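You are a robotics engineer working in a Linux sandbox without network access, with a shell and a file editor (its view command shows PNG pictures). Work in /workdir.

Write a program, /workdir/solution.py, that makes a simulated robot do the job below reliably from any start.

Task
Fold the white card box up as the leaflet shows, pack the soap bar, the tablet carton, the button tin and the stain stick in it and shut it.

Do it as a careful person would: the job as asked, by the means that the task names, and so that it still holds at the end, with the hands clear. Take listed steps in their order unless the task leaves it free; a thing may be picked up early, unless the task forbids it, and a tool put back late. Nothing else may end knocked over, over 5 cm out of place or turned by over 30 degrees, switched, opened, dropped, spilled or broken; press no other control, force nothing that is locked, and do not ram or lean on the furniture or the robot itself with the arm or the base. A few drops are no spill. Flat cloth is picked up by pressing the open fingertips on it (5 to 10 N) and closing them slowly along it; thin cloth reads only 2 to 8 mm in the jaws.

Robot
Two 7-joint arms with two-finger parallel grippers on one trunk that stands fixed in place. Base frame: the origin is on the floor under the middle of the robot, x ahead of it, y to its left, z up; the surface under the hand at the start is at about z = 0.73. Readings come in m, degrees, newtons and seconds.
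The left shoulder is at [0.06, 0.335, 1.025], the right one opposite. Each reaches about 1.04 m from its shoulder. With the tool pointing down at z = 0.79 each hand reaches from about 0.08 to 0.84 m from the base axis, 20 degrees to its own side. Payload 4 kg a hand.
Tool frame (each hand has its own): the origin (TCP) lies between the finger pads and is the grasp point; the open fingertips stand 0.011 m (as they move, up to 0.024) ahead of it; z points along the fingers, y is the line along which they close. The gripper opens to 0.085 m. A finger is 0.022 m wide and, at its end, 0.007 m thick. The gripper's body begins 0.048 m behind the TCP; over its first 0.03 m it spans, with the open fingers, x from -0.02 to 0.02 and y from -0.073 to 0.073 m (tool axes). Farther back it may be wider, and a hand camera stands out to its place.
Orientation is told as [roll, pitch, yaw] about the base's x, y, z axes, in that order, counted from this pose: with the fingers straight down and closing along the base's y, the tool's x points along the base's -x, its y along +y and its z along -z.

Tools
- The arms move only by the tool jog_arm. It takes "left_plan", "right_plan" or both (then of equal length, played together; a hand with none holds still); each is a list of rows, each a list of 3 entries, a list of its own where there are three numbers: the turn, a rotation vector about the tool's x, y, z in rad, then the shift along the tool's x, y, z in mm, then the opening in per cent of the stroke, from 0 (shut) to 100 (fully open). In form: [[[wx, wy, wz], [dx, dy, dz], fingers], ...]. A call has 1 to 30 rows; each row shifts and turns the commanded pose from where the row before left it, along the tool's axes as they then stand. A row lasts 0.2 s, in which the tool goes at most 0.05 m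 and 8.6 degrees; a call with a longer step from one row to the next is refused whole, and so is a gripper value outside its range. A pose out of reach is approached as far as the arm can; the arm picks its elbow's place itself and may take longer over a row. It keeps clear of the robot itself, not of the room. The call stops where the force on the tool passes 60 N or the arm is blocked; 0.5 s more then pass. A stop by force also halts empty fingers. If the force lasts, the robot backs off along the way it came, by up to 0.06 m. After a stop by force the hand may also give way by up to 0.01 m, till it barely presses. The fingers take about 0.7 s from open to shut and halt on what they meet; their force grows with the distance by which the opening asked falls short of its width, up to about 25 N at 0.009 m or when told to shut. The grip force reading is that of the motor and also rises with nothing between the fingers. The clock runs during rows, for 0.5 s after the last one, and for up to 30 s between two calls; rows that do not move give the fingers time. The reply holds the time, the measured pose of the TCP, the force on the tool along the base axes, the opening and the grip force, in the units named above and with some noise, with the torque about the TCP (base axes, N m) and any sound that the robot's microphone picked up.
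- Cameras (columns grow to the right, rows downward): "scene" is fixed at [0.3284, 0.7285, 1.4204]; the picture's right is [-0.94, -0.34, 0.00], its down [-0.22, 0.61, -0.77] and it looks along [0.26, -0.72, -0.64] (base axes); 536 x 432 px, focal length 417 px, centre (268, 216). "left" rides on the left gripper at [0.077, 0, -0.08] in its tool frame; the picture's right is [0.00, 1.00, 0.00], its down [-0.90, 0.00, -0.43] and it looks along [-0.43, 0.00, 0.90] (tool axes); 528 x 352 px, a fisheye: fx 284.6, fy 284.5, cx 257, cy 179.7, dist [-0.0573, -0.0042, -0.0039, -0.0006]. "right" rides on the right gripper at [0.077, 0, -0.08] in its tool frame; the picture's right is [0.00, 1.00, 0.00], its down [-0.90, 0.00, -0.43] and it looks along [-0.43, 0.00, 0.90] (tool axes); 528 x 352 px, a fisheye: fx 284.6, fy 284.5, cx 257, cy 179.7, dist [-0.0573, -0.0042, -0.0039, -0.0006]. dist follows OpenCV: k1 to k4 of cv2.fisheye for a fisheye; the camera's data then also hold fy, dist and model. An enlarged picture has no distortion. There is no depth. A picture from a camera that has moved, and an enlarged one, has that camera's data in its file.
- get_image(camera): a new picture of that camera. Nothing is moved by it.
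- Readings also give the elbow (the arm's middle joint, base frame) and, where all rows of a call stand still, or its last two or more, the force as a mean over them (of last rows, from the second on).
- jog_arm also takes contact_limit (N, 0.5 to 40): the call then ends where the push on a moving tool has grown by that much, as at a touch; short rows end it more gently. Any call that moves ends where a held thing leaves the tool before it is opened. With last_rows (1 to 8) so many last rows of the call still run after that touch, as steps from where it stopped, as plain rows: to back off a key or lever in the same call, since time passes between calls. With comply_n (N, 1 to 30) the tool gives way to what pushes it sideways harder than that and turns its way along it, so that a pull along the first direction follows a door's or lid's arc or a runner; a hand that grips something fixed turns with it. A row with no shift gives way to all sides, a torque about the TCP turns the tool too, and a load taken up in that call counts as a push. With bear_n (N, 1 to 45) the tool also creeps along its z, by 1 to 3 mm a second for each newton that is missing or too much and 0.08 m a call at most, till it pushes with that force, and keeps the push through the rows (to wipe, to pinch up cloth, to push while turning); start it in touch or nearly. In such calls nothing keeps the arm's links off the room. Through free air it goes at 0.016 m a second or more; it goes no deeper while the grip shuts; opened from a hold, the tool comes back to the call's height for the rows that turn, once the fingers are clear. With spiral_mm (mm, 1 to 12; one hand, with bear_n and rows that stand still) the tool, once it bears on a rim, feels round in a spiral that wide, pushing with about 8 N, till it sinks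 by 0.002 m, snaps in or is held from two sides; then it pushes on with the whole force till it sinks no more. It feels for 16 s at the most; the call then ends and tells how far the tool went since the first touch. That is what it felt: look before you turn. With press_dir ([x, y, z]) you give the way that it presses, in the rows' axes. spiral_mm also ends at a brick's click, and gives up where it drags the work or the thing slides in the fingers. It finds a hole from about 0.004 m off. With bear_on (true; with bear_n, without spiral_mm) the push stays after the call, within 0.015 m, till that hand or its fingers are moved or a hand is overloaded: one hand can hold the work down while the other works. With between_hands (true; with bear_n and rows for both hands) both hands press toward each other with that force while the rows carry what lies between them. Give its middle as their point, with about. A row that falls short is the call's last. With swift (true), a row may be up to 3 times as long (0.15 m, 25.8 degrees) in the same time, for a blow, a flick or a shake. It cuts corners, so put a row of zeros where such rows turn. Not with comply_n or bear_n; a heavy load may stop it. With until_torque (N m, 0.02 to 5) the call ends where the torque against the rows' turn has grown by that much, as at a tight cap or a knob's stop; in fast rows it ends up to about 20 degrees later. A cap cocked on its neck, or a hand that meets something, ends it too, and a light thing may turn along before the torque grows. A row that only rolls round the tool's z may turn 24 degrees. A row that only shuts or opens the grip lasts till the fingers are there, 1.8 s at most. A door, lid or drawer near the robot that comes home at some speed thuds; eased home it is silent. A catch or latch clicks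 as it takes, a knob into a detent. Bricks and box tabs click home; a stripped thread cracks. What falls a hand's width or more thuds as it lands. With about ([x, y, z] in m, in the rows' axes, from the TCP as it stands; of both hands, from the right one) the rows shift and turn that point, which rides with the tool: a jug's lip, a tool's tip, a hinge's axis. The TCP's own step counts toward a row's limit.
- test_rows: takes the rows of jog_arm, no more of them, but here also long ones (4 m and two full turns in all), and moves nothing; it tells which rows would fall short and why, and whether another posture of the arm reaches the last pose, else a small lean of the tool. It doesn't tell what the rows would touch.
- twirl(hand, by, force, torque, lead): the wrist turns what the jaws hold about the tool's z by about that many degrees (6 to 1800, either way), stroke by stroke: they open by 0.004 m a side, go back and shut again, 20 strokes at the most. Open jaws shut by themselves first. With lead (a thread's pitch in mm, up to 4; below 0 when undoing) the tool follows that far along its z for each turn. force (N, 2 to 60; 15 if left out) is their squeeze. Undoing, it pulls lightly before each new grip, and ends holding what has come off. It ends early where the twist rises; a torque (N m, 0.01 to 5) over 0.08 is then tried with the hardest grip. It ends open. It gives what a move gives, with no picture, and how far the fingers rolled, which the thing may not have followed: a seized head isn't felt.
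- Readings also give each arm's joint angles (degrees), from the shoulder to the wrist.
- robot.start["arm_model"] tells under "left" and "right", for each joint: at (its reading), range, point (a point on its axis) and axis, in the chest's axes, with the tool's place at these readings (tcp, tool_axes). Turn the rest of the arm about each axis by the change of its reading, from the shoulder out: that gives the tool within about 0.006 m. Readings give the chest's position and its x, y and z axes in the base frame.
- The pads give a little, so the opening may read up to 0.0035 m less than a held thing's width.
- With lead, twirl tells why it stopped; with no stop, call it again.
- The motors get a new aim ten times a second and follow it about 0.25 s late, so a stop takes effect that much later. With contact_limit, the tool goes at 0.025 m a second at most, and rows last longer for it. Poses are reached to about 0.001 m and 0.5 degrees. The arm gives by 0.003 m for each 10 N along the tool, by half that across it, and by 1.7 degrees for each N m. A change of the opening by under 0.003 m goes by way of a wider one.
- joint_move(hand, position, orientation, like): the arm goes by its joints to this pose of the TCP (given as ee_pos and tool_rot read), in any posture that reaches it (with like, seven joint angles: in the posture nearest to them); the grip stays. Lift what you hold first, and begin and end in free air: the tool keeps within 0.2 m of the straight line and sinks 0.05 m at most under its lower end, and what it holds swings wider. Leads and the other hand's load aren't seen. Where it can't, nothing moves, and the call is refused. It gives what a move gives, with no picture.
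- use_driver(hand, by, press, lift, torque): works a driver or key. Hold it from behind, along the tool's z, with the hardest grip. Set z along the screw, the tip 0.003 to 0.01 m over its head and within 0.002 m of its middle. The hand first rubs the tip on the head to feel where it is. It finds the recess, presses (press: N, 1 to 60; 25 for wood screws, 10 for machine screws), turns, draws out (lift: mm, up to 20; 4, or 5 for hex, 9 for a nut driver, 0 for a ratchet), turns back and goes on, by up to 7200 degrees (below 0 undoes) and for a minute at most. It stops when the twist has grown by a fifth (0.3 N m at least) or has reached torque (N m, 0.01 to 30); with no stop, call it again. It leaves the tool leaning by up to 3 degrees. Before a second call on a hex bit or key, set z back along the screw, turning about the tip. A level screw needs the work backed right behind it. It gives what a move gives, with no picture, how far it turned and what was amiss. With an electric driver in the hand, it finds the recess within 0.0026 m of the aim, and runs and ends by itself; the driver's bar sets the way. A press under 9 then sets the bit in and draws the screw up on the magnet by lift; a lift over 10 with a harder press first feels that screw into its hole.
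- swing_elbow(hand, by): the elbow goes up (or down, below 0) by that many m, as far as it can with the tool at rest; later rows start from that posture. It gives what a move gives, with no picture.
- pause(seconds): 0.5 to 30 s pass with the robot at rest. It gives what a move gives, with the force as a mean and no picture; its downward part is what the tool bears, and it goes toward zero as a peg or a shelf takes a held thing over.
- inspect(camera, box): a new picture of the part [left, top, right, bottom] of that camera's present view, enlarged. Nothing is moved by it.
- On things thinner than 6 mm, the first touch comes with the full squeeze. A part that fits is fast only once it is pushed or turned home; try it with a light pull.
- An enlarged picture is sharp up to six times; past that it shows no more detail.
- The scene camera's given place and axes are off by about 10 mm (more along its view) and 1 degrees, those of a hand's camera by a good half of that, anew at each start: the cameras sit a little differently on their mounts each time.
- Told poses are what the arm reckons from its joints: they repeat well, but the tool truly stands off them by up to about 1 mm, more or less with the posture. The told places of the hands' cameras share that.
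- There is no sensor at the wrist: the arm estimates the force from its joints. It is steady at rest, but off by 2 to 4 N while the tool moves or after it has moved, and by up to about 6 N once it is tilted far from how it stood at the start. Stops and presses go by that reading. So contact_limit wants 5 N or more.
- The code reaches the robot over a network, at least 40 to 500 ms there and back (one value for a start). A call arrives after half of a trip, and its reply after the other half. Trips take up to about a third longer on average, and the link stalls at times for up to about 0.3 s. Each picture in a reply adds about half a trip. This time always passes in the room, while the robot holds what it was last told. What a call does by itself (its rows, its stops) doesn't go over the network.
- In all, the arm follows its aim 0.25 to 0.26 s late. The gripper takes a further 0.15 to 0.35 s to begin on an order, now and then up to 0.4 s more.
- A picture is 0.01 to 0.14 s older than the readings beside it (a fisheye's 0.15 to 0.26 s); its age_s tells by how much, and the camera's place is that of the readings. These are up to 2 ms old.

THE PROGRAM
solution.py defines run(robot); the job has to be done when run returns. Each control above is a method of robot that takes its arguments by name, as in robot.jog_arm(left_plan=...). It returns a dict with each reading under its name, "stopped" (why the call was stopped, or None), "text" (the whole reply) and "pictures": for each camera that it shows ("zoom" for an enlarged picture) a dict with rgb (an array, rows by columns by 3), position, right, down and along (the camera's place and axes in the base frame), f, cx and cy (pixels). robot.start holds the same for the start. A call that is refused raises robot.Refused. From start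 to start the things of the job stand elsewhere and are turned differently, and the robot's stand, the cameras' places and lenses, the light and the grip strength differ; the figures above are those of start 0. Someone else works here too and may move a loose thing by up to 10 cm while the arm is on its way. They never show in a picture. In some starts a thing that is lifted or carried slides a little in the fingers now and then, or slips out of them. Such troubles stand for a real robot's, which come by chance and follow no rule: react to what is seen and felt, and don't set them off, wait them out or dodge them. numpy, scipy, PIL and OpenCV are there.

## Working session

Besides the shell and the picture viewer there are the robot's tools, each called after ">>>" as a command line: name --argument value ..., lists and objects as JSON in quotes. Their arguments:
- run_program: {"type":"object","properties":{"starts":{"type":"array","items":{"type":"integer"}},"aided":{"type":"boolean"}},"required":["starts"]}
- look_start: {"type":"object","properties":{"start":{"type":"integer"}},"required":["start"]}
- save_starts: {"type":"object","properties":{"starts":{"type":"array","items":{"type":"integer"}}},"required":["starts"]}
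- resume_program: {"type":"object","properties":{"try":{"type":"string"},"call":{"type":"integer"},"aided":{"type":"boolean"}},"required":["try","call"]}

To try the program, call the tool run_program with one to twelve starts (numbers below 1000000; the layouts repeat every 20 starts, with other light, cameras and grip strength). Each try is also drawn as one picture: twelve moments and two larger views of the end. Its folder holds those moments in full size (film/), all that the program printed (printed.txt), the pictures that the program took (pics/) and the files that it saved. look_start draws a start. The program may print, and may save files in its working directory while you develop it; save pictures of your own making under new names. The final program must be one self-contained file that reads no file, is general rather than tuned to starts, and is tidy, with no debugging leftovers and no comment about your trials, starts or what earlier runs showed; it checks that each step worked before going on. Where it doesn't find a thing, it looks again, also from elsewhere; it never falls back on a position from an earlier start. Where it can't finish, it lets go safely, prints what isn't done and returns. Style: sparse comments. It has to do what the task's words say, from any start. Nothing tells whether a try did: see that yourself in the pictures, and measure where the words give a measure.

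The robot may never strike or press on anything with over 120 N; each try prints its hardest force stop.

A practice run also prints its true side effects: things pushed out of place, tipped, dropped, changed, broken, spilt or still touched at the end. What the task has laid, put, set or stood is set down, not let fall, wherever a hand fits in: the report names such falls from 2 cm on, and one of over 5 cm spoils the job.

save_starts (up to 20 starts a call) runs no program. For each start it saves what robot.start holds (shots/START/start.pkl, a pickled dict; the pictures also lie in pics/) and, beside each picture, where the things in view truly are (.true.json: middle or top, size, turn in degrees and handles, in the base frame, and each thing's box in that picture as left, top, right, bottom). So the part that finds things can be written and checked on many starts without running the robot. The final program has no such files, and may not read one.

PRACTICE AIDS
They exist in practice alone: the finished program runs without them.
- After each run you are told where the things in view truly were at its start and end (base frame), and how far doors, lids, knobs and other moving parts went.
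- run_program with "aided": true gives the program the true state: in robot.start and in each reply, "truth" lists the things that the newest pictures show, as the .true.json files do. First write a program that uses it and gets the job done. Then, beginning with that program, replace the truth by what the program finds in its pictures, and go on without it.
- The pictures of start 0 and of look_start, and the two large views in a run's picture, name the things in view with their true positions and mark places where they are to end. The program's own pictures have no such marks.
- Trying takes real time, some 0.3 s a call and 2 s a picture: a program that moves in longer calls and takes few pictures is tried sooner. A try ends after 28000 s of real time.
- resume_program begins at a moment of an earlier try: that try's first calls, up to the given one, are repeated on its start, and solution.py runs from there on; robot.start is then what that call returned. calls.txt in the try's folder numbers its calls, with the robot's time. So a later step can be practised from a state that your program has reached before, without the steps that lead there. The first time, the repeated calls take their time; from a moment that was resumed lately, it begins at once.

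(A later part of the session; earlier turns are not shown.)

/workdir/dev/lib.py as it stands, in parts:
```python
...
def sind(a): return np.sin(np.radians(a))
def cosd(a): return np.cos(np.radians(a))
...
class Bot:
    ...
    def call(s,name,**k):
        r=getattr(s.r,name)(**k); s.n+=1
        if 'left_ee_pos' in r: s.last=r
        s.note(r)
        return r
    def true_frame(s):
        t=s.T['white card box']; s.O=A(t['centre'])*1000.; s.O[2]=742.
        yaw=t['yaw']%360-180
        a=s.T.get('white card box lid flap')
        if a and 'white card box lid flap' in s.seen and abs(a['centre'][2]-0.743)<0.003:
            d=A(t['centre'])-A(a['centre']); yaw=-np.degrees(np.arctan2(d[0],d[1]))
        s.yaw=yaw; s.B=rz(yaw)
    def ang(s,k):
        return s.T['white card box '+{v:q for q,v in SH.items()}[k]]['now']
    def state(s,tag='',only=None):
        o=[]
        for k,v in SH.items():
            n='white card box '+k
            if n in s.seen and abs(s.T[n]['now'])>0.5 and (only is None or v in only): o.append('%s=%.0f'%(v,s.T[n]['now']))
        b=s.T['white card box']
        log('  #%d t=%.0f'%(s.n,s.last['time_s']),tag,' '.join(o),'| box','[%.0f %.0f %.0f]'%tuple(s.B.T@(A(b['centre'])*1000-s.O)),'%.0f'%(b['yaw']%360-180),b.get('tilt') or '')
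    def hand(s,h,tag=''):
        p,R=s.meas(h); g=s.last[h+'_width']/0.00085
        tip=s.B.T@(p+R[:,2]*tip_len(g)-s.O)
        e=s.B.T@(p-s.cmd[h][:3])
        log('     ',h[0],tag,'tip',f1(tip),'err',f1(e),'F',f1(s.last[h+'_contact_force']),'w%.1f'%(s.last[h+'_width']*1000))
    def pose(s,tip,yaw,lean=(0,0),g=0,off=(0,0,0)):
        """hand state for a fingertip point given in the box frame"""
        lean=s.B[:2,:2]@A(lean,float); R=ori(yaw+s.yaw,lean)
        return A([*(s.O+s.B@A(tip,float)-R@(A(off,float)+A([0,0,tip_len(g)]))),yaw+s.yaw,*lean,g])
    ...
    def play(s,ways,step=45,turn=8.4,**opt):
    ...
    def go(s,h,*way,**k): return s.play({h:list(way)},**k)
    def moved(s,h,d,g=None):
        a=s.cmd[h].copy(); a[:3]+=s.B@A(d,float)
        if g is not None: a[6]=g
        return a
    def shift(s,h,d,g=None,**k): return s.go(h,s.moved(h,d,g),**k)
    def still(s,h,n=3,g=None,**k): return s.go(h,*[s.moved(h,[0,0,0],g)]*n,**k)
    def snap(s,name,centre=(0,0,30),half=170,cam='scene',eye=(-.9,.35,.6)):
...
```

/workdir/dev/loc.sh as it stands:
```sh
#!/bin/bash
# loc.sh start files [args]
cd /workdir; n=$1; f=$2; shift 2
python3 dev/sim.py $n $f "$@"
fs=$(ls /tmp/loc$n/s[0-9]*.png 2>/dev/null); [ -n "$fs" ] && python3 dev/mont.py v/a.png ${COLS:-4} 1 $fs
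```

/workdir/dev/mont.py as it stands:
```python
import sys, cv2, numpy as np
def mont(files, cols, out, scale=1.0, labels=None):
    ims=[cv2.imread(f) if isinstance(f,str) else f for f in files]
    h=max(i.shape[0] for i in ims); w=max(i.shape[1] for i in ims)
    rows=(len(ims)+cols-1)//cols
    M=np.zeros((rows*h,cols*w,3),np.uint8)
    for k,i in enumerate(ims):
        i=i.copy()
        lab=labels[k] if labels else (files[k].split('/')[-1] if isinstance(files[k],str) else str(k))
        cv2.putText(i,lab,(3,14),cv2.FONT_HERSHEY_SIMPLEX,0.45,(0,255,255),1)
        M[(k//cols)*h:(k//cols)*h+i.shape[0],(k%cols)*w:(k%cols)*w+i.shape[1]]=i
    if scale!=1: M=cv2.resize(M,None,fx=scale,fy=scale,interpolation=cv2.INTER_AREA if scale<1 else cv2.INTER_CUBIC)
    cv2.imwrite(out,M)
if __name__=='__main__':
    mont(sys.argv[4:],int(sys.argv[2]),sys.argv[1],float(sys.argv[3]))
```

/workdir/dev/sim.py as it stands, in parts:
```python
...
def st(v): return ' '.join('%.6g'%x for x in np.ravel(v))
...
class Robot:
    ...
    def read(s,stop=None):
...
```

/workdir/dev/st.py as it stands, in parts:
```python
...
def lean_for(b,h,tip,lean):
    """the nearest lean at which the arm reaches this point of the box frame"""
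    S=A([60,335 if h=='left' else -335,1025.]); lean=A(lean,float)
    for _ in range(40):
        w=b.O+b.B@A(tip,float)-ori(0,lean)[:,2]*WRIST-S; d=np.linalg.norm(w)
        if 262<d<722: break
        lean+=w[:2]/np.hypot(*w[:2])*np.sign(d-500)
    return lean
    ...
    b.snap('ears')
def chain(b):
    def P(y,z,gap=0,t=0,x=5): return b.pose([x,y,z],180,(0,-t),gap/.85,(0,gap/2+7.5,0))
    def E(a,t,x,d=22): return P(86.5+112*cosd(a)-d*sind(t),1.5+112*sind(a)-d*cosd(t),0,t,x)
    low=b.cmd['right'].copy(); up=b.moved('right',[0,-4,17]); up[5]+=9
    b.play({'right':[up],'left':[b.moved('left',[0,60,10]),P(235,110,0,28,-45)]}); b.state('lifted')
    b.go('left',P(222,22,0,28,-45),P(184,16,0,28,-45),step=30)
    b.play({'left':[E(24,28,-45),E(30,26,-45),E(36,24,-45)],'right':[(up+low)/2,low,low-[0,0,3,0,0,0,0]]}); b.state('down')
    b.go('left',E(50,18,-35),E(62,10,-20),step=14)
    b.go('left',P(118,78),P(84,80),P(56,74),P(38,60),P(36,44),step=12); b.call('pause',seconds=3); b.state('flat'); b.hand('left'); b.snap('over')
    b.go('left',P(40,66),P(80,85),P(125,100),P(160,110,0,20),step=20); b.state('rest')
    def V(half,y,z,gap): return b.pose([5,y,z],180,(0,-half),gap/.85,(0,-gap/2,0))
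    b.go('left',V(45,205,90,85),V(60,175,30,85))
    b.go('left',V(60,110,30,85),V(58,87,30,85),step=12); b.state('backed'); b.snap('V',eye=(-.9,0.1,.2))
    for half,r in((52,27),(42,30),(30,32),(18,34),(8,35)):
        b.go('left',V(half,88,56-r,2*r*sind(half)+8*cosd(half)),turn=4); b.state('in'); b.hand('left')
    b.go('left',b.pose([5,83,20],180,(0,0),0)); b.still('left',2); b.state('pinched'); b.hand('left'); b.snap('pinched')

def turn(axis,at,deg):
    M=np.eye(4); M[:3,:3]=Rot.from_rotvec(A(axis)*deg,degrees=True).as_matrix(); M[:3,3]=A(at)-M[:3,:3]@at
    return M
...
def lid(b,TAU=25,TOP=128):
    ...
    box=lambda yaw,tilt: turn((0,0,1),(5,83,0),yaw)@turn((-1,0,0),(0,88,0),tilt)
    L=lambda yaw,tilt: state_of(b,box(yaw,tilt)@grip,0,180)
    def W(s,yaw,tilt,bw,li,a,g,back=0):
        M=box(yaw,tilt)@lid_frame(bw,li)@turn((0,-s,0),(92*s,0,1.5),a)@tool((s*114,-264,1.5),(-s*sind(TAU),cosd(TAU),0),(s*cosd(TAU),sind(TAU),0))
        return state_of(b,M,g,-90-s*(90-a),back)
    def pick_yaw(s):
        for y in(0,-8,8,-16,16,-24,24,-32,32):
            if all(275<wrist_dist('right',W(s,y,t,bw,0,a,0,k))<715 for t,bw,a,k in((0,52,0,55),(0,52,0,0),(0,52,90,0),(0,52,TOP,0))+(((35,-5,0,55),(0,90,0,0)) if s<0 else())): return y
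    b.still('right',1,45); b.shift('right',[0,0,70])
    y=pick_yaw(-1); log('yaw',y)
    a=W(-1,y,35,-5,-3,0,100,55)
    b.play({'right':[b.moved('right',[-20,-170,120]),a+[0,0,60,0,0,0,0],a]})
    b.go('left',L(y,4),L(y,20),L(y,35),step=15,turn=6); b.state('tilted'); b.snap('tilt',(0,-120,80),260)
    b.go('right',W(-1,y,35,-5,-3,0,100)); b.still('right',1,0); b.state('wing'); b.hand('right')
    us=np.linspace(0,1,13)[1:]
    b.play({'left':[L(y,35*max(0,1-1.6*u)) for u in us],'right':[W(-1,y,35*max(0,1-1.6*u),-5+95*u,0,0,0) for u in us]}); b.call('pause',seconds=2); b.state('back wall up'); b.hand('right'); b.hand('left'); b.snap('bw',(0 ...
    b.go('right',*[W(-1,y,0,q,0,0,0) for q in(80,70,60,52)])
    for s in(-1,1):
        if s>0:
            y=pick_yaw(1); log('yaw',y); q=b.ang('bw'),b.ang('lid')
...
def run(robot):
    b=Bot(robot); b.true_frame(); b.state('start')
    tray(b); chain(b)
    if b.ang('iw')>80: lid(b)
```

View /workdir/start0/pics/000_scene.png

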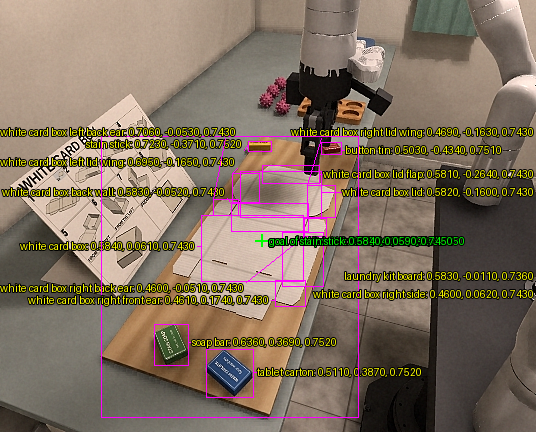

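```bash
cd /workdir; cat runs/013_start19/log.txt; cat runs/013_start8/log.txt; ls runs/013_start19 runs/013_start19/* runs/002_start0/pics; cat shots/0/pics/*scene*.true.json | head -c 6000
```

```text
  #0 t=0 start  | box [0 0 1] 0 
drag -24.0
drag -2.0
  #8 t=17 lifted sN=32 | box [0 0 1] 1 
  #10 t=20 over sN=139 efN=-8 | box [0 0 1] 2 
  #11 t=22 eased sN=73 | box [0 0 1] 2 
  #12 t=24 over sN=140 efN=-10 | box [0 0 1] 2 
  #13 t=26 eased sN=77 | box [1 -0 1] 2 
  #14 t=28 over sN=140 efN=-9 | box [1 -0 1] 2 
  #15 t=30 eased sN=79 | box [1 -0 1] 2 
  #23 t=48 moved sN=79 | box [47 -5 1] 0 
25.0
  #29 t=59 lifted sN=79 sF=35 | box [0 1 1] 1 
  #31 t=62 over sN=79 sF=138 efF=-6 | box [0 2 1] 1 
  #32 t=64 eased sN=79 sF=73 | box [0 2 1] 1 
  #33 t=66 over sN=79 sF=139 efF=-8 | box [0 2 1] 1 
  #34 t=67 eased sN=79 sF=76 | box [0 2 1] 1 
  #42 t=84 over ebF=140 | box [0 0 1] 1 
  #43 t=86 ear sN=79 sF=73 efF=-1 ebF=73 | box [0 0 1] 1 
  #47 t=93 over ebN=141 | box [0 0 1] 1 
  #49 t=96 over ebN=141 | box [0 0 1] 1 
  #51 t=100 over ebN=141 | box [0 0 1] 1 
  #52 t=102 ear sN=73 sF=73 efF=-1 ebN=79 | box [0 0 1] 1 
  #61 t=117 over efF=138 | box [1 -0 1] 1 
  #63 t=120 over efF=136 | box [2 -0 1] 1 
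  #64 t=122 ear sN=90 sF=72 efF=74 ebN=79 | box [2 -0 1] 1 
  #68 t=132 over efN=153 | box [2 -1 1] 1 
  #70 t=135 over efN=154 | box [2 -0 1] 1 
  #71 t=137 ear sN=90 efN=84 efF=74 ebN=79 ebF=72 | box [2 -0 1] 1 
  #72 t=137 ears sN=90 efN=84 efF=74 ebN=79 ebF=72 | box [2 -0 1] 1 
  #73 t=141 lifted sN=89 efN=84 ebN=79 ebF=72 bw=5 | box [1 3 21] 1 9
  #75 t=144 down sN=90 efN=85 efF=74 ebN=79 ebF=72 fw=32 wt=9 iw=8 | box [1 -0 1] 1 
  #77 t=148 opened sN=90 efN=88 efF=80 ebN=79 ebF=72 fw=68 wt=9 iw=9 | box [3 -1 1] 0 
  #78 t=151 flat sN=90 sF=72 efN=90 efF=107 ebN=79 fw=90 wt=48 iw=12 | box [3 -1 1] 0 
      l  tip [4.8 77.4 48.3] err [-0.2 -2.0 3.0] F [1.9 0.2 7.9] w58.0
  #79 t=151 over sN=90 sF=72 efN=90 efF=107 ebN=79 fw=90 wt=48 iw=12 | box [3 -1 1] 0 
  #80 t=153 caught sN=90 sF=74 efN=90 efF=106 ebN=79 fw=88 wt=55 iw=13 | box [3 -1 1] 0 
  #81 t=155 in sN=90 sF=77 efN=89 efF=106 ebN=79 fw=86 wt=62 iw=14 | box [3 -1 1] 0 
      l  tip [4.9 72.1 37.8] err [-0.2 -2.9 6.0] F [0.5 -0.8 14.1] w49.3
  #82 t=156 in sN=90 sF=80 efN=89 efF=103 ebN=79 fw=82 wt=71 iw=15 | box [3 -1 1] 0 
      l  tip [5.0 75.5 31.2] err [-0.1 -3.4 5.4] F [0.1 -2.3 15.6] w52.1
  #83 t=157 in sN=90 sF=82 efN=89 efF=100 ebN=79 fw=78 wt=76 iw=15 | box [3 -1 1] 0 
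      l  tip [5.2 78.7 29.5] err [0.1 -3.7 5.4] F [-1.0 -1.4 15.1] w52.4
  #85 t=164 pinched sN=90 sF=83 efN=89 efF=98 ebN=79 fw=75 wt=82 iw=12 | box [4 -1 1] 0 
      l  tip [5.3 81.3 28.7] err [0.2 -1.7 4.8] F [-1.4 1.5 13.4] w52.4
  #86 t=164 pinched sN=90 sF=83 efN=89 efF=98 ebN=79 fw=75 wt=82 iw=12 | box [4 -1 1] 0 
  #0 t=0 start  | box [0 0 1] 0 
drag -24.0
drag -5.0
drag -2.0
  #10 t=18 lifted sN=30 | box [1 -1 1] 2 
  #12 t=20 over sN=136 efN=-2 | box [5 -1 1] 3 
  #13 t=22 eased sN=71 | box [6 -1 1] 3 
  #14 t=24 over sN=136 efN=-4 | box [6 -1 1] 3 
  #15 t=25 eased sN=74 | box [6 -1 1] 3 
  #16 t=27 over sN=137 efN=-4 | box [6 -1 1] 3 
  #17 t=29 eased sN=76 | box [6 -1 1] 3 
  #25 t=44 moved sN=76 efN=-1 ebN=-1 | box [42 -8 1] 0 
26.0
  #31 t=56 lifted sN=76 sF=36 | box [0 1 1] 1 
  #33 t=59 over sN=76 sF=137 efF=-4 | box [0 2 1] 1 
  #34 t=61 eased sN=76 sF=72 | box [0 2 1] 1 
  #35 t=63 over sN=76 sF=138 efF=-6 | box [0 2 1] 1 
  #36 t=64 eased sN=76 sF=74 | box [0 2 1] 1 
  #44 t=82 over ebF=139 | box [0 0 1] 1 
  #45 t=84 ear sN=76 sF=72 efN=-1 efF=-1 ebF=71 | box [0 0 1] 1 
  #49 t=90 over ebN=141 | box [1 -0 1] 1 
  #51 t=93 over ebN=140 | box [1 -0 1] 1 
  #53 t=96 over ebN=140 | box [1 -0 1] 1 
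  #54 t=98 ear sN=70 sF=72 efN=-1 efF=-1 ebN=78 | box [1 -0 1] 1 
  #63 t=113 over efF=139 | box [1 -0 1] 1 
  #65 t=116 over efF=138 | box [1 -0 1] 1 
  #66 t=117 ear sN=90 sF=70 efN=-1 efF=74 ebN=78 | box [1 1 2] 1 
  #70 t=124 over efN=153 | box [1 -0 1] 1 
  #72 t=127 over efN=152 | box [1 1 2] 1 
  #73 t=128 ear sN=90 efN=82 efF=74 ebN=78 ebF=71 | box [1 -0 1] 1 
  #74 t=128 ears sN=90 efN=82 efF=74 ebN=78 ebF=71 | box [1 -0 1] 1 
  #75 t=132 lifted sN=89 efN=82 ebN=78 ebF=71 bw=5 | box [1 3 21] 1 9
  #77 t=135 down sN=89 efN=84 efF=74 ebN=78 ebF=71 fw=31 wt=10 iw=9 | box [2 -0 2] 1 
  #79 t=138 opened sN=89 efN=88 efF=80 ebN=78 ebF=71 fw=68 wt=10 iw=9 | box [4 -2 1] 0 
  #80 t=141 flat sN=89 sF=72 efN=90 efF=108 ebN=78 fw=89 wt=54 iw=11 | box [4 -2 1] 0 
      l  tip [6.2 75.2 48.1] err [1.2 -4.3 3.3] F [1.5 0.2 5.9] w56.0
  #81 t=141 over sN=89 sF=72 efN=90 efF=107 ebN=78 fw=89 wt=54 iw=11 | box [4 -2 1] 0 
  #82 t=143 caught sN=89 sF=74 efN=90 efF=107 ebN=78 fw=89 wt=54 iw=12 | box [4 -2 1] 0 
  #83 t=144 in sN=89 sF=74 efN=90 efF=107 ebN=78 fw=88 wt=54 iw=13 | box [4 -2 1] 0 
      l  tip [6.4 71.0 44.4] err [1.3 -4.1 13.2] F [-4.4 0.7 23.6] w46.0
  #84 t=145 in sN=89 sF=75 efN=89 efF=105 ebN=78 fw=85 wt=60 iw=14 | box [4 -2 1] 0 
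      l  tip [7.0 72.8 40.0] err [1.8 -6.2 14.9] F [-5.6 0.3 24.9] w48.1
  #85 t=145 in sN=89 sF=77 efN=89 efF=99 ebN=78 fw=79 wt=67 iw=15 | box [4 -2 1] 0 
      l  tip [7.3 78.2 38.0] err [2.1 -4.3 14.6] F [-5.6 0.3 24.7] w48.8
  #87 t=152 pinched sN=89 sF=78 efN=89 efF=97 ebN=78 fw=76 wt=70 iw=15 | box [4 -2 1] 0 
      l  tip [7.7 80.2 37.5] err [2.5 -2.9 14.3] F [-4.8 2.2 23.6] w48.8
  #88 t=152 pinched sN=89 sF=78 efN=89 efF=97 ebN=78 fw=76 wt=70 iw=15 | box [4 -2 1] 0 
runs/013_start19/calls.txt
runs/013_start19/film.png
runs/013_start19/log.txt
runs/013_start19/printed.txt
runs/013_start19/s072_ears.png
runs/013_start19/s079_over.png
runs/013_start19/s086_pinched.png
runs/013_start19/solution.py

runs/002_start0/pics:
000_left.json
000_left.png
000_right.json
000_right.png
000_scene.json
000_scene.png
003_right.json
003_right.png
005_zoom.json
005_zoom.png
006_zoom.json
006_zoom.png
007_zoom.json
007_zoom.png
008_zoom.json
008_zoom.png
009_zoom.json
009_zoom.png
011_right.json
011_right.png
012_zoom.json
012_zoom.png
015_right.json
015_right.png
016_zoom.json
016_zoom.png
017_zoom.json
017_zoom.png

runs/013_start19:
calls.txt
film
film.png
log.txt
pics
printed.txt
s072_ears.png
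s079_over.png
s086_pinched.png
solution.py

runs/013_start19/film:
00_0s.png
01_11s.png
02_28s.png
03_45s.png
04_56s.png
05_67s.png
06_88s.png
07_100s.png
08_112s.png
09_127s.png
10_151s.png
11_164s.png

runs/013_start19/pics:
000_left.json
000_left.png
000_right.json
000_right.png
000_scene.json
000_scene.png
093_zoom.json
093_zoom.png
102_zoom.json
102_zoom.png
110_zoom.json
110_zoom.png
{"time_s": 0.0, "things": [{"name": "white card box", "centre": [0.584, 0.061, 0.743], "size": [0.193, 0.173, 0.003], "yaw": 180.0, "tilt": 0, "foot_top_z": [0.742, 0.745], "box": [201, 215, 303, 281]}, {"name": "soap bar", "centre": [0.636, 0.369, 0.752], "size": [0.068, 0.044, 0.02], "yaw": -42.0, "tilt": 0, "foot_top_z": [0.742, 0.762], "box": [154, 324, 188, 365]}, {"name": "white card box inside", "top": [0.584, 0.059, 0.745], "size": [0.166, 0.136], "yaw": 180.0}, {"name": "tablet carton", "centre": [0.511, 0.387, 0.752], "size": [0.07, 0.046, 0.02], "yaw": -22.0, "tilt": 0, "foot_top_z": [0.742, 0.762], "box": [206, 349, 253, 397]}, {"name": "button tin", "centre": [0.503, -0.434, 0.751], "size": [0.056, 0.04, 0.018], "yaw": -148.0, "tilt": 0, "foot_top_z": [0.742, 0.76], "box": [321, 142, 341, 154]}, {"name": "stain stick", "centre": [0.723, -0.371, 0.752], "size": [0.072, 0.026, 0.02], "yaw": -159.0, "tilt": 0, "foot_top_z": [0.742, 0.762], "box": [248, 141, 271, 151]}, {"name": "white card box right lid wing", "centre": [0.469, -0.163, 0.743], "handles": [[0.453, -0.175, 0.743]], "moves": "turns", "axis": [0.01, 1.0, 0.0], "pivot": [0.49, -0.16, 0.743], "now": 0.0, "shut_open": [90.0, 0.0], "box": [307, 185, 335, 217]}, {"name": "white card box lid flap", "centre": [0.581, -0.264, 0.743], "handles": [[0.581, -0.279, 0.743]], "moves": "turns", "axis": [-1.0, 0.01, 0.0], "pivot":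 [0.582, -0.242, 0.743], "now": 0.0, "shut_open": [90.0, 0.0], "box": [262, 165, 319, 183]}, {"name": "white card box lid", "centre": [0.582, -0.16, 0.743], "moves": "turns", "axis": [-1.0, 0.01, 0.0], "pivot": [0.583, -0.079, 0.743], "now": 0.0, "shut_open": [90.0, 0.0], "box": [240, 171, 321, 217]}, {"name": "white card box right back ear", "centre": [0.46, -0.051, 0.743], "handles": [[0.464, -0.074, 0.743]], "moves": "turns", "axis": [-1.0, 0.01, 0.0], "pivot": [0.459, -0.022, 0.743], "now": 0.0, "shut_open": [90.0, 0.0], "box": [304, 218, 326, 236]}, {"name": "white card box back wall", "centre": [0.583, -0.052, 0.743], "moves": "turns", "axis": [-1.0, 0.01, 0.0], "pivot": [0.583, -0.026, 0.743], "now": -0.0, "shut_open": [90.0, 0.0], "box": [231, 203, 308, 231]}, {"name": "white card box left lid wing", "centre": [0.695, -0.165, 0.743], "handles": [[0.711, -0.177, 0.743]], "moves": "turns", "axis": [-0.01, -1.0, 0.0], "pivot": [0.674, -0.161, 0.743], "now": 0.0, "shut_open": [90.0, 0.0], "box": [232, 173, 259, 202]}, {"name": "laundry kit board", "centre": [0.583, -0.011, 0.736], "size": [0.88, 0.33, 0.012], "yaw": -90.0, "tilt": 0, "foot_top_z": [0.73, 0.742], "box": [101, 136, 358, 417]}, {"name": "white card box right front ear", "centre": [0.461, 0.174, 0.743], "handles": [[0.466, 0.197, 0.743]], "moves": "turns", "axis": [1.0, -0.01, 0.0], "pivot": [0.46, 0.145, 0.743], "now": -0.0, "shut_open": [90.0, 0.0], "box": [275, 280, 305, 306]}, {"name": "white card box right side", "centre": [0.46, 0.062, 0.743], "moves": "turns", "axis": [0.01, 1.0, 0.0], "pivot": [0.487, 0.061, 0.743], "now": 0.0, "shut_open": [90.0, 0.0], "box": [282, 232, 323, 286]}, {"name": "white card box left back ear", "centre": [0.706, -0.053, 0.743], "handles": [[0.695, -0.075, 0.743]], "moves":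 "turns", "axis": [-1.0, 0.01, 0.0], "pivot": [0.707, -0.023, 0.743], "now": 0.0, "shut_open": [90.0, 0.0], "box": [213, 199, 238, 215]}]}
```

```bash
cd /workdir; ls v pics runs/003_start0/pics runs/004_start2/pics | head -120; python3 dev/mont.py v/a.png 3 1 runs/013_start19/s0*.png runs/013_start8/s0*.png
```

```text
pics:

runs/003_start0/pics:
000_left.json
000_left.png
000_right.json
000_right.png
000_scene.json
000_scene.png
004_left.json
004_left.png
005_zoom.json
005_zoom.png
006_zoom.json
006_zoom.png
007_zoom.json
007_zoom.png
008_zoom.json
008_zoom.png
009_zoom.json
009_zoom.png
011_left.json
011_left.png
012_zoom.json
012_zoom.png
015_left.json
015_left.png
016_zoom.json
016_zoom.png
018_left.json
018_left.png
019_zoom.json
019_zoom.png
022_left.json
022_left.png
023_zoom.json
023_zoom.png

runs/004_start2/pics:
000_left.json
000_left.png
000_right.json
000_right.png
000_scene.json
000_scene.png
004_zoom.json
004_zoom.png
033_zoom.json
033_zoom.png

v:
a.png
b.png
r016.png
r019.png
```

View /workdir/v/a.png

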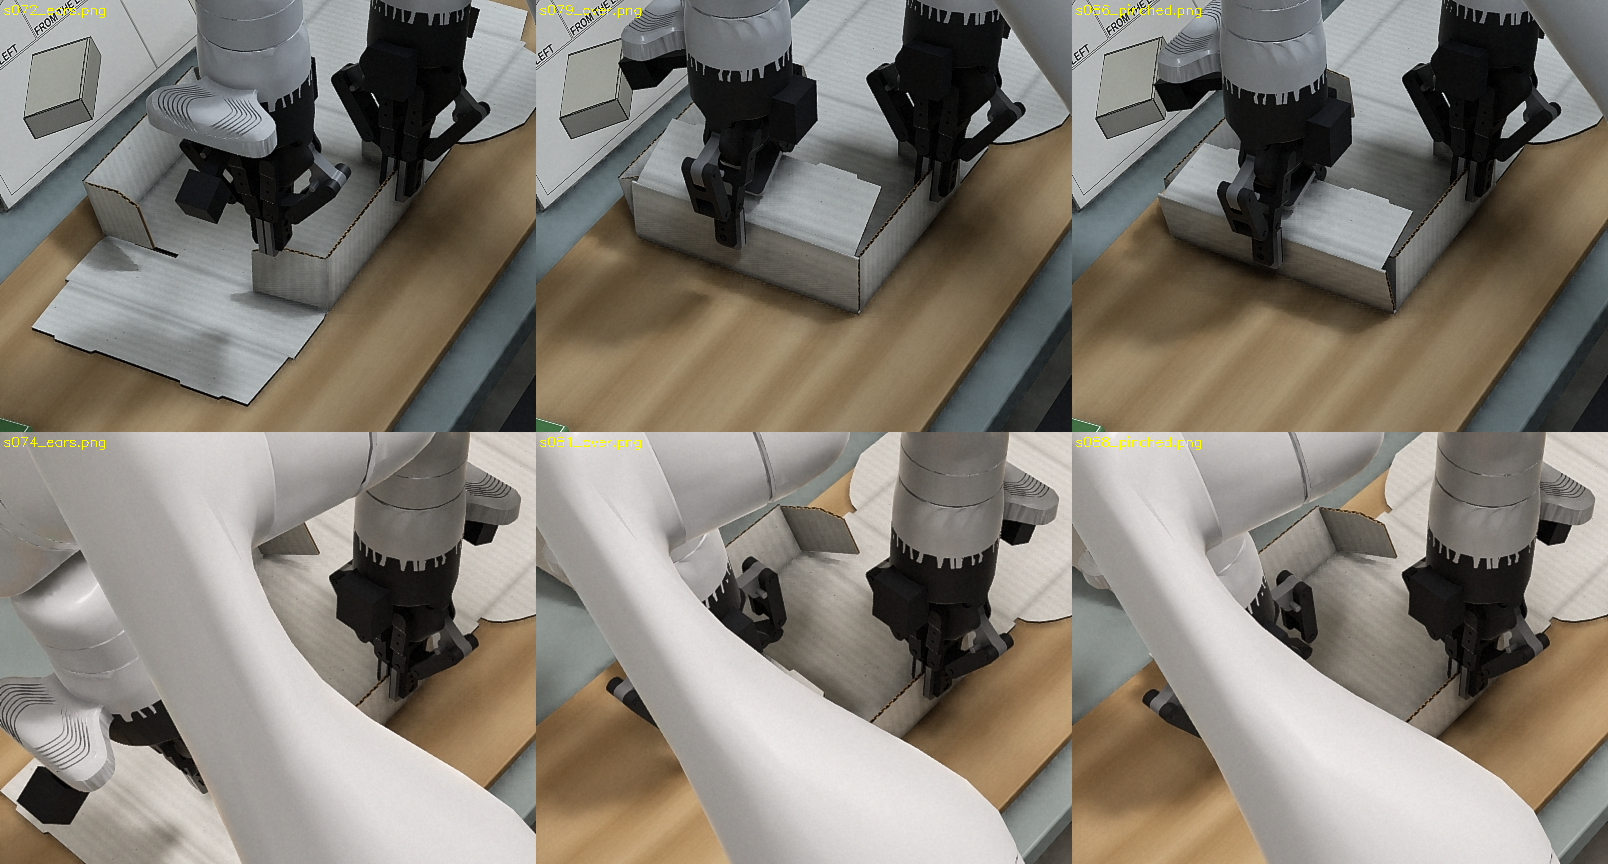

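```bash
cd /workdir; python3 - <<'E'
s=open('dev/st.py').read()
a=s.index('def chain(b):'); e=s.index('def turn(axis')
s=s[:a]+'''def chain(b,X=-45):
    def P(y,z,gap=0,t=0,x=X): return b.pose([x,y,z],180,(0,-t),gap/.85,(0,gap/2+7.5,0))
    def E(a,t,d=22): return P(86.5+112*cosd(a)-d*sind(t),1.5+112*sind(a)-d*cosd(t),0,t)
    low=b.cmd['right'].copy(); up=b.moved('right',[0,-4,17]); up[5]+=9
    b.play({'right':[up],'left':[b.moved('left',[0,60,10]),P(235,110,0,28)]}); b.state('lifted')
    b.go('left',P(222,22,0,28),P(184,16,0,28),step=30)
    b.play({'left':[E(24,28),E(30,26),E(36,24)],'right':[(up+low)/2,low,low-[0,0,3,0,0,0,0]]}); b.state('down')
    b.go('left',E(50,18),E(62,10),step=14)
    b.go('left',P(118,78),P(84,80),P(56,74),P(38,60),P(34,44),P(38,32),P(44,24),step=12); b.call('pause',seconds=3); b.state('flat'); b.hand('left'); b.snap('over')
    b.go('left',P(36,40),P(34,66),P(70,100),P(125,115),P(160,115,0,20),step=20); b.state('rest')
    def V(half,y,z,gap): return b.pose([X,y,z],180,(0,-half),gap/.85,(0,-gap/2,0))
    b.go('left',V(45,185,90,85),V(55,150,38,85))
    b.go('left',V(55,110,38,85),V(52,87,38,85),step=12); b.state('backed'); b.hand('left'); b.snap('V',eye=(.9,0.1,.2))
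    for half,r in((46,38),(38,38),(28,38),(18,38),(8,38)):
        b.go('left',V(half,87,56-r+(half-8)*.3,min(85,2*r*sind(half)+8*cosd(half))),turn=4); b.state('in'); b.hand('left')
    b.go('left',b.pose([X,83,18],180,(0,0),0)); b.still('left',2); b.state('pinched'); b.hand('left'); b.snap('pinched')

'''+s[e:]
s=s.replace("if b.ang('iw')>80: lid(b)","#if b.ang('iw')>80: lid(b)")
open('dev/st.py','w').write(s)
E
dev/loc.sh 8 dev/lib.py,dev/st.py | tail -32
```

```text
  #41 t=64 over sN=73 sF=82 ebF=154 | box [0 2 0] 1 
  #42 t=66 ear sN=73 sF=84 efF=-37 ebF=86 | box [0 1 0] 1 
  #47 t=74 over sN=69 sF=84 ebN=150 | box [-0 2 0] 1 
  #48 t=76 ear sN=73 sF=84 efF=-37 ebN=83 ebF=86 | box [-0 1 0] 1 
  #58 t=88 over sN=90 sF=87 efF=120 | box [1 -3 0] -0 
  #59 t=89 ear sN=90 sF=84 efF=64 ebN=83 ebF=86 | box [0 -1 0] 1 
  #64 t=97 over sN=90 sF=84 efN=145 | box [-1 -2 0] 1 
  #65 t=98 ear sN=90 sF=84 efN=81 efF=64 ebN=83 ebF=86 | box [-0 -1 0] 1 
  #65 t=98 ears sN=90 sF=84 efN=81 efF=64 ebN=83 ebF=86 | box [-0 -1 0] 1 
  #66 t=102 lifted sN=88 sF=84 efN=81 efF=64 ebN=83 ebF=86 fw=-1 bw=6 lid=2 wF=2 | box [0 2 18] 1 8
  #68 t=104 down sN=90 sF=82 efN=83 efF=65 ebN=83 ebF=86 fw=21 wt=15 iw=12 | box [0 -1 0] 1 
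  #71 t=111 flat sN=90 sF=90 efN=90 efF=90 ebN=83 ebF=86 fw=87 wt=67 iw=74 | box [0 2 0] 1 
      l  tip [-45.5 49.1 25.7] err [-0.5 -2.3 1.7] F [-0.8 -4.0 2.8] w-0.0
  #71 t=111 over sN=90 sF=90 efN=90 efF=90 ebN=83 ebF=86 fw=87 wt=67 iw=74 | box [0 2 0] 1 
  #72 t=114 rest sN=90 sF=82 efN=87 efF=79 ebN=83 ebF=86 fw=47 wt=37 iw=41 | box [0 1 0] 1 
  #74 t=117 backed sN=90 sF=80 efN=89 efF=88 ebN=83 ebF=86 fw=82 wt=37 iw=41 | box [0 -3 0] 0 
      l  tip [-44.9 64.2 72.7] err [0.1 3.2 1.1] F [0.1 5.5 1.9] w85.3
  #74 t=117 V sN=90 sF=80 efN=89 efF=88 ebN=83 ebF=86 fw=82 wt=37 iw=41 | box [0 -3 0] 0 
  #75 t=118 in sN=90 sF=81 efN=88 efF=84 ebN=83 ebF=86 fw=65 wt=39 iw=49 | box [0 -6 0] 0 
      l  tip [-44.8 72.3 50.8] err [0.3 5.3 -0.8] F [0.4 9.0 -1.3] w64.2
  #76 t=119 in sN=90 sF=82 efN=88 efF=84 ebN=83 ebF=86 fw=61 wt=45 iw=59 | box [0 -6 0] 0 
      l  tip [-44.8 72.9 44.1] err [0.3 5.9 0.0] F [0.3 10.0 0.1] w58.2
  #77 t=120 in sN=90 sF=88 efN=88 efF=88 ebN=83 ebF=86 fw=62 wt=41 iw=74 | box [0 -6 0] 0 
      l  tip [-45.0 72.3 38.4] err [0.0 3.2 2.9] F [-0.0 5.5 4.9] w52.8
  #78 t=121 in sN=90 sF=90 efN=90 efF=89 ebN=83 ebF=86 fw=67 wt=36 iw=82 | box [0 -3 0] 0 
      l  tip [-45.3 72.6 35.4] err [-0.4 -0.3 6.6] F [-0.6 -0.5 11.2] w52.2
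  #79 t=122 in sN=90 sF=90 efN=89 efF=89 ebN=83 ebF=86 fw=69 wt=34 iw=84 | box [0 -1 0] 1 
      l  tip [-45.6 75.7 31.2] err [-0.7 -2.4 7.8] F [-1.1 -4.1 13.2] w53.3
  #81 t=123 pinched sN=90 sF=90 efN=89 efF=89 ebN=83 ebF=86 fw=70 wt=37 iw=81 | box [0 1 0] 1 
      l  tip [-45.9 80.1 27.5] err [-0.9 -2.8 5.4] F [-1.5 -4.7 9.1] w54.0
  #81 t=123 pinched sN=90 sF=90 efN=89 efF=89 ebN=83 ebF=86 fw=70 wt=37 iw=81 | box [0 1 0] 1 
```

```bash
cd /workdir; python3 - <<'E'
s=open('dev/st.py').read()
a=s.index('def chain(b'); e=s.index('def turn(axis')
s=s[:a]+'''def chain(b):
    def P(y,z,t=0,x=50): return b.pose([x,y,z],180,(0,-t),0,(0,7.5,0))
    def E(a,t,x,d=22): return P(86.5+112*cosd(a)-d*sind(t),1.5+112*sind(a)-d*cosd(t),t,x)
    low=b.cmd['right'].copy(); up=b.moved('right',[0,-4,17]); up[5]+=9
    b.play({'right':[up],'left':[b.moved('left',[0,60,10]),P(235,110,28,-45)]}); b.state('lifted')
    b.go('left',P(222,22,28,-45),P(184,16,28,-45),step=30)
    b.play({'left':[E(24,28,-45),E(30,26,-45),E(36,24,-45)],'right':[(up+low)/2,low,low-[0,0,3,0,0,0,0]]}); b.state('down')
    b.go('left',E(50,20,-25),E(62,16,0),step=14)
    b.go('left',P(118,78,14,25),P(84,80,14,45),P(56,74,18),P(40,60,22),P(40,44,28),step=12); b.state('flat'); b.hand('left')
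    t=lean_for(b,'right',[-10,70,20],(0,22))
    def Q(y,z): return b.pose([-10,y,z],-270,t,0,(-9,0,0))
    b.still('right',1,45); b.go('right',b.moved('right',[0,0,65]),Q(10,95)); b.state('let go')
    b.go('right',Q(40,62),Q(42,37),step=12); b.state('taken'); b.hand('right'); b.snap('two')
    b.go('left',P(50,70,32),P(105,80,42,30),P(104,46,45,-10))
    b.go('left',P(88,46,45,-10),step=8); b.state('backed'); b.hand('left')
    for be in(40,55,70,82):
        b.go('right',Q(79.5-41*cosd(be)-1.5*sind(be),54.5-41*sind(be)+1.5*cosd(be)),step=6); b.state('in'); b.hand('right'); b.hand('left')
    b.go('right',Q(84,13),step=4); b.state('home'); b.hand('right'); b.hand('left'); b.snap('home')
    b.go('right',Q(60,16),step=6); b.state('eased')
    b.play({'right':[Q(30,30),Q(0,100)],'left':[P(110,46,45,-10),P(120,100,20,0)]},step=25); b.state('free'); b.snap('tray')
    b.true_frame()
    b.go('left',b.pose([5,83,90],180,(0,0),50)); b.go('left',b.pose([5,83,22],180,(0,0),50),b.pose([5,83,20],180,(0,0),0)); b.still('left',1); b.state('pinched'); b.hand('left')

'''+s[e:]
s=s.replace("#if b.ang('iw')>80: lid(b)","if b.ang('iw')>80: lid(b)")
s=s.replace("    b.still('right',1,45); b.shift('right',[0,0,70])\n    y=pick_yaw(-1)","    y=pick_yaw(-1)")
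s=s.replace("b.play({'right':[b.moved('right',[-20,-170,120]),a+[0,0,60,0,0,0,0],a]})","b.play({'right':[b.moved('right',[-100,-190,110]),a+[0,0,60,0,0,0,0],a]})")
open('dev/st.py','w').write(s)
E
dev/loc.sh 8 dev/lib.py,dev/st.py | sed -n '/ ears /,$p'
```

```text
  #65 t=98 ears sN=90 sF=84 efN=81 efF=64 ebN=83 ebF=86 | box [-0 -1 0] 1 
  #66 t=102 lifted sN=88 sF=84 efN=81 efF=64 ebN=83 ebF=86 fw=-1 bw=6 lid=2 wF=2 | box [0 2 18] 1 8
  #68 t=104 down sN=90 sF=82 efN=83 efF=65 ebN=83 ebF=86 fw=21 wt=15 iw=12 | box [0 -1 0] 1 
  #70 t=109 flat sN=90 sF=90 efN=89 efF=89 ebN=83 ebF=86 fw=81 wt=56 iw=65 | box [2 -2 0] -0 
      l  tip [49.6 45.9 47.0] err [-0.5 -0.7 6.5] F [-0.9 -1.2 11.0] w-0.0
  #72 t=111 let go sN=90 sF=90 efN=90 efF=90 ebN=83 ebF=86 fw=83 wt=58 iw=66 | box [2 -1 0] -0 
  #73 t=113 taken sN=90 sF=90 efN=90 efF=90 ebN=83 ebF=86 fw=83 wt=60 iw=64 | box [3 0 0] -0 
      r  tip [-10.0 33.7 33.6] err [0.0 -0.0 0.0] F [0.0 0.0 0.0] w0.0
  #73 t=113 two sN=90 sF=90 efN=90 efF=90 ebN=83 ebF=86 fw=83 wt=60 iw=64 | box [3 0 0] -0 
  #75 t=115 backed sN=74 sF=81 efN=81 efF=79 ebN=83 ebF=86 fw=46 wt=34 iw=37 | box [3 -36 0] 1 
      l  tip [-10.0 93.4 40.7] err [-0.0 0.1 0.0] F [-0.0 0.2 0.1] w-0.0
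  #76 t=116 in sN=74 sF=81 efN=81 efF=79 ebN=83 ebF=86 fw=46 wt=34 iw=37 | box [3 -36 0] 1 
      r  tip [-10.0 38.8 25.9] err [0.0 -0.0 -0.0] F [0.0 -0.0 0.0] w0.0
      l  tip [-10.0 93.4 40.7] err [-0.0 0.1 0.0] F [-0.0 0.2 0.1] w-0.0
  #77 t=117 in sN=74 sF=81 efN=80 efF=79 ebN=83 ebF=86 fw=46 wt=34 iw=37 | box [3 -36 0] 1 
      r  tip [-10.0 46.4 18.4] err [0.0 -0.0 -0.0] F [0.0 -0.0 0.0] w0.0
      l  tip [-10.0 93.4 40.7] err [-0.0 0.1 0.0] F [-0.0 0.2 0.1] w-0.0
  #78 t=118 in sN=74 sF=81 efN=80 efF=79 ebN=83 ebF=86 fw=46 wt=34 iw=37 | box [3 -36 0] 1 
      r  tip [-10.0 55.4 13.4] err [0.0 -0.4 0.3] F [0.0 -0.6 0.4] w0.0
      l  tip [-10.0 93.6 40.7] err [0.0 0.3 -0.0] F [-0.0 0.4 -0.0] w-0.0
  #79 t=118 in sN=74 sF=81 efN=80 efF=79 ebN=83 ebF=86 fw=47 wt=40 iw=37 | box [3 -31 0] 1 
      r  tip [-10.0 59.8 13.7] err [-0.0 -4.1 2.9] F [0.0 -7.0 5.0] w0.0
      l  tip [-10.0 96.3 41.4] err [0.0 3.0 0.7] F [-0.0 5.1 1.2] w-0.0
  #80 t=119 home sN=74 sF=81 efN=80 efF=80 ebN=83 ebF=86 fw=50 wt=42 iw=37 | box [3 -24 0] 1 
      r  tip [-10.1 66.5 14.4] err [-0.1 -9.1 4.8] F [0.0 -15.5 8.2] w0.0
      l  tip [-10.0 100.4 43.2] err [-0.0 7.0 2.5] F [-0.2 11.9 4.3] w-0.0
  #80 t=119 home sN=74 sF=81 efN=80 efF=80 ebN=83 ebF=86 fw=50 wt=42 iw=37 | box [3 -24 0] 1 
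  #81 t=121 eased sN=74 sF=81 efN=80 efF=79 ebN=83 ebF=86 fw=47 wt=34 iw=37 | box [3 -35 0] 1 
  #82 t=122 free sN=74 sF=81 efN=80 efF=78 ebN=83 ebF=86 fw=45 wt=33 iw=37 | box [3 -35 0] 1 
  #82 t=122 tray sN=74 sF=81 efN=80 efF=78 ebN=83 ebF=86 fw=45 wt=33 iw=37 | box [3 -35 0] 1 
   !! None ['WARN CURL-left left_cou1~right_pad-1 left_cou1~right_spr-1 left_cou1~right_up-1']
   !! None ['WARN left_cou1~right_pad-1']
  #85 t=125 pinched sN=74 sF=81 efN=81 efF=69 ebN=83 ebF=86 fw=27 wt=44 iw=24 bw=-4 lid=-2 flap=1 | box [-0 -51 5] 1 4
      l  tip [5.0 85.9 23.9] err [0.0 3.5 4.0] F [-0.0 5.9 6.8] w4.8
```

```bash
cd /workdir; python3 - <<'E'
s=open('dev/st.py').read()
s=s.replace("P(40,60,22),P(40,44,28),step=12)","P(44,62,22),P(42,48,28),step=12)")
s=s.replace("b.go('right',Q(40,62),Q(42,37),step=12)","b.go('right',Q(57,70),Q(57,42),step=12)")
s=s.replace("for be in(40,55,70,82):\n        b.go('right',Q(79.5-41*cosd(be)-1.5*sind(be),54.5-41*sind(be)+1.5*cosd(be)),step=6)","for y,z in((57,30),(62,21),(69,16),(76,14)):\n        b.go('right',Q(y,z),step=6)")
open('dev/st.py','w').write(s)
E
dev/loc.sh 8 dev/lib.py,dev/st.py | sed -n '/ down /,$p'
```

```text
  #68 t=104 down sN=90 sF=82 efN=83 efF=65 ebN=83 ebF=86 fw=21 wt=15 iw=12 | box [0 -1 0] 1 
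  #70 t=109 flat sN=90 sF=90 efN=89 efF=89 ebN=83 ebF=86 fw=79 wt=58 iw=60 | box [2 -3 0] -0 
      l  tip [49.3 48.8 50.4] err [-0.7 0.2 5.9] F [-1.3 0.3 10.0] w-0.0
  #72 t=111 let go sN=90 sF=90 efN=89 efF=89 ebN=83 ebF=86 fw=80 wt=57 iw=62 | box [3 -1 0] -0 
  #73 t=113 taken sN=90 sF=90 efN=89 efF=89 ebN=83 ebF=86 fw=82 wt=57 iw=66 | box [3 -0 0] -0 
      r  tip [-10.0 48.5 41.8] err [-0.0 -0.2 3.1] F [-0.0 -0.4 5.3] w0.0
  #73 t=113 two sN=90 sF=90 efN=89 efF=89 ebN=83 ebF=86 fw=82 wt=57 iw=66 | box [3 -0 0] -0 
  #75 t=115 backed sN=90 sF=90 efN=90 efF=90 ebN=83 ebF=86 fw=83 wt=60 iw=63 | box [3 -1 0] 0 
      l  tip [-10.1 95.7 40.6] err [-0.1 2.4 -0.1] F [-0.2 4.1 -0.2] w-0.0
  #76 t=116 in sN=90 sF=90 efN=90 efF=90 ebN=83 ebF=86 fw=87 wt=69 iw=69 | box [3 -1 0] 0 
      r  tip [-10.0 47.9 29.9] err [-0.0 -0.8 3.2] F [-0.0 -1.4 5.5] w-0.0
      l  tip [-10.0 93.3 40.7] err [0.0 0.0 -0.0] F [-0.0 0.0 0.0] w-0.0
  #77 t=117 in sN=90 sF=90 efN=90 efF=90 ebN=83 ebF=86 fw=88 wt=74 iw=75 | box [3 1 0] 0 
      r  tip [-10.0 52.2 20.6] err [-0.0 -1.5 3.0] F [-0.0 -2.5 5.1] w-0.0
      l  tip [-10.0 93.9 40.7] err [-0.0 0.6 -0.0] F [-0.0 1.0 -0.0] w-0.0
  #78 t=118 in sN=90 sF=90 efN=90 efF=90 ebN=83 ebF=86 fw=88 wt=75 iw=84 | box [3 2 0] 0 
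      r  tip [-10.0 58.4 15.7] err [-0.0 -2.3 3.1] F [0.0 -3.9 5.2] w0.0
      l  tip [-10.1 94.7 40.7] err [-0.1 1.4 0.0] F [-0.1 2.4 0.0] w-0.0
  #79 t=119 in sN=90 sF=90 efN=90 efF=90 ebN=83 ebF=86 fw=88 wt=75 iw=92 | box [4 4 0] 0 
      r  tip [-10.0 64.6 13.4] err [0.0 -3.1 2.8] F [0.1 -5.3 4.7] w0.0
      l  tip [-10.1 95.7 40.7] err [-0.1 2.4 -0.0] F [-0.2 4.1 -0.0] w-0.0
  #80 t=120 home sN=90 sF=90 efN=90 efF=90 ebN=83 ebF=86 fw=89 wt=74 iw=100 | box [4 6 0] 1 
      r  tip [-9.9 71.2 11.9] err [0.0 -4.4 2.3] F [0.2 -7.5 3.9] w-0.0
      l  tip [-10.2 97.3 40.6] err [-0.1 3.9 -0.1] F [-0.3 6.7 -0.1] w-0.0
  #80 t=120 home sN=90 sF=90 efN=90 efF=90 ebN=83 ebF=86 fw=89 wt=74 iw=100 | box [4 6 0] 1 
  #81 t=121 eased sN=90 sF=90 efN=90 efF=90 ebN=83 ebF=86 fw=88 wt=70 iw=81 | box [4 2 0] 1 
  #82 t=123 free sN=74 sF=82 efN=81 efF=80 ebN=83 ebF=86 fw=48 wt=42 iw=53 | box [4 -35 0] 1 
  #82 t=123 tray sN=74 sF=82 efN=81 efF=80 ebN=83 ebF=86 fw=48 wt=42 iw=53 | box [4 -35 0] 1 
   !! None ['WARN left_cyl~right_xbox']
   !! None ['WARN CURL-left left_cou1~right_pad-1 left_cou1~right_up-1']
   !! None ['WARN left_cou1~right_pad-1']
  #85 t=125 pinched sN=74 sF=83 efN=81 efF=67 ebN=83 ebF=86 fw=22 wt=30 iw=42 bw=-6 lid=-3 | box [-1 -55 7] 1 5
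      l  tip [5.0 86.4 23.5] err [0.1 3.9 3.6] F [-0.1 6.7 6.2] w2.9
```

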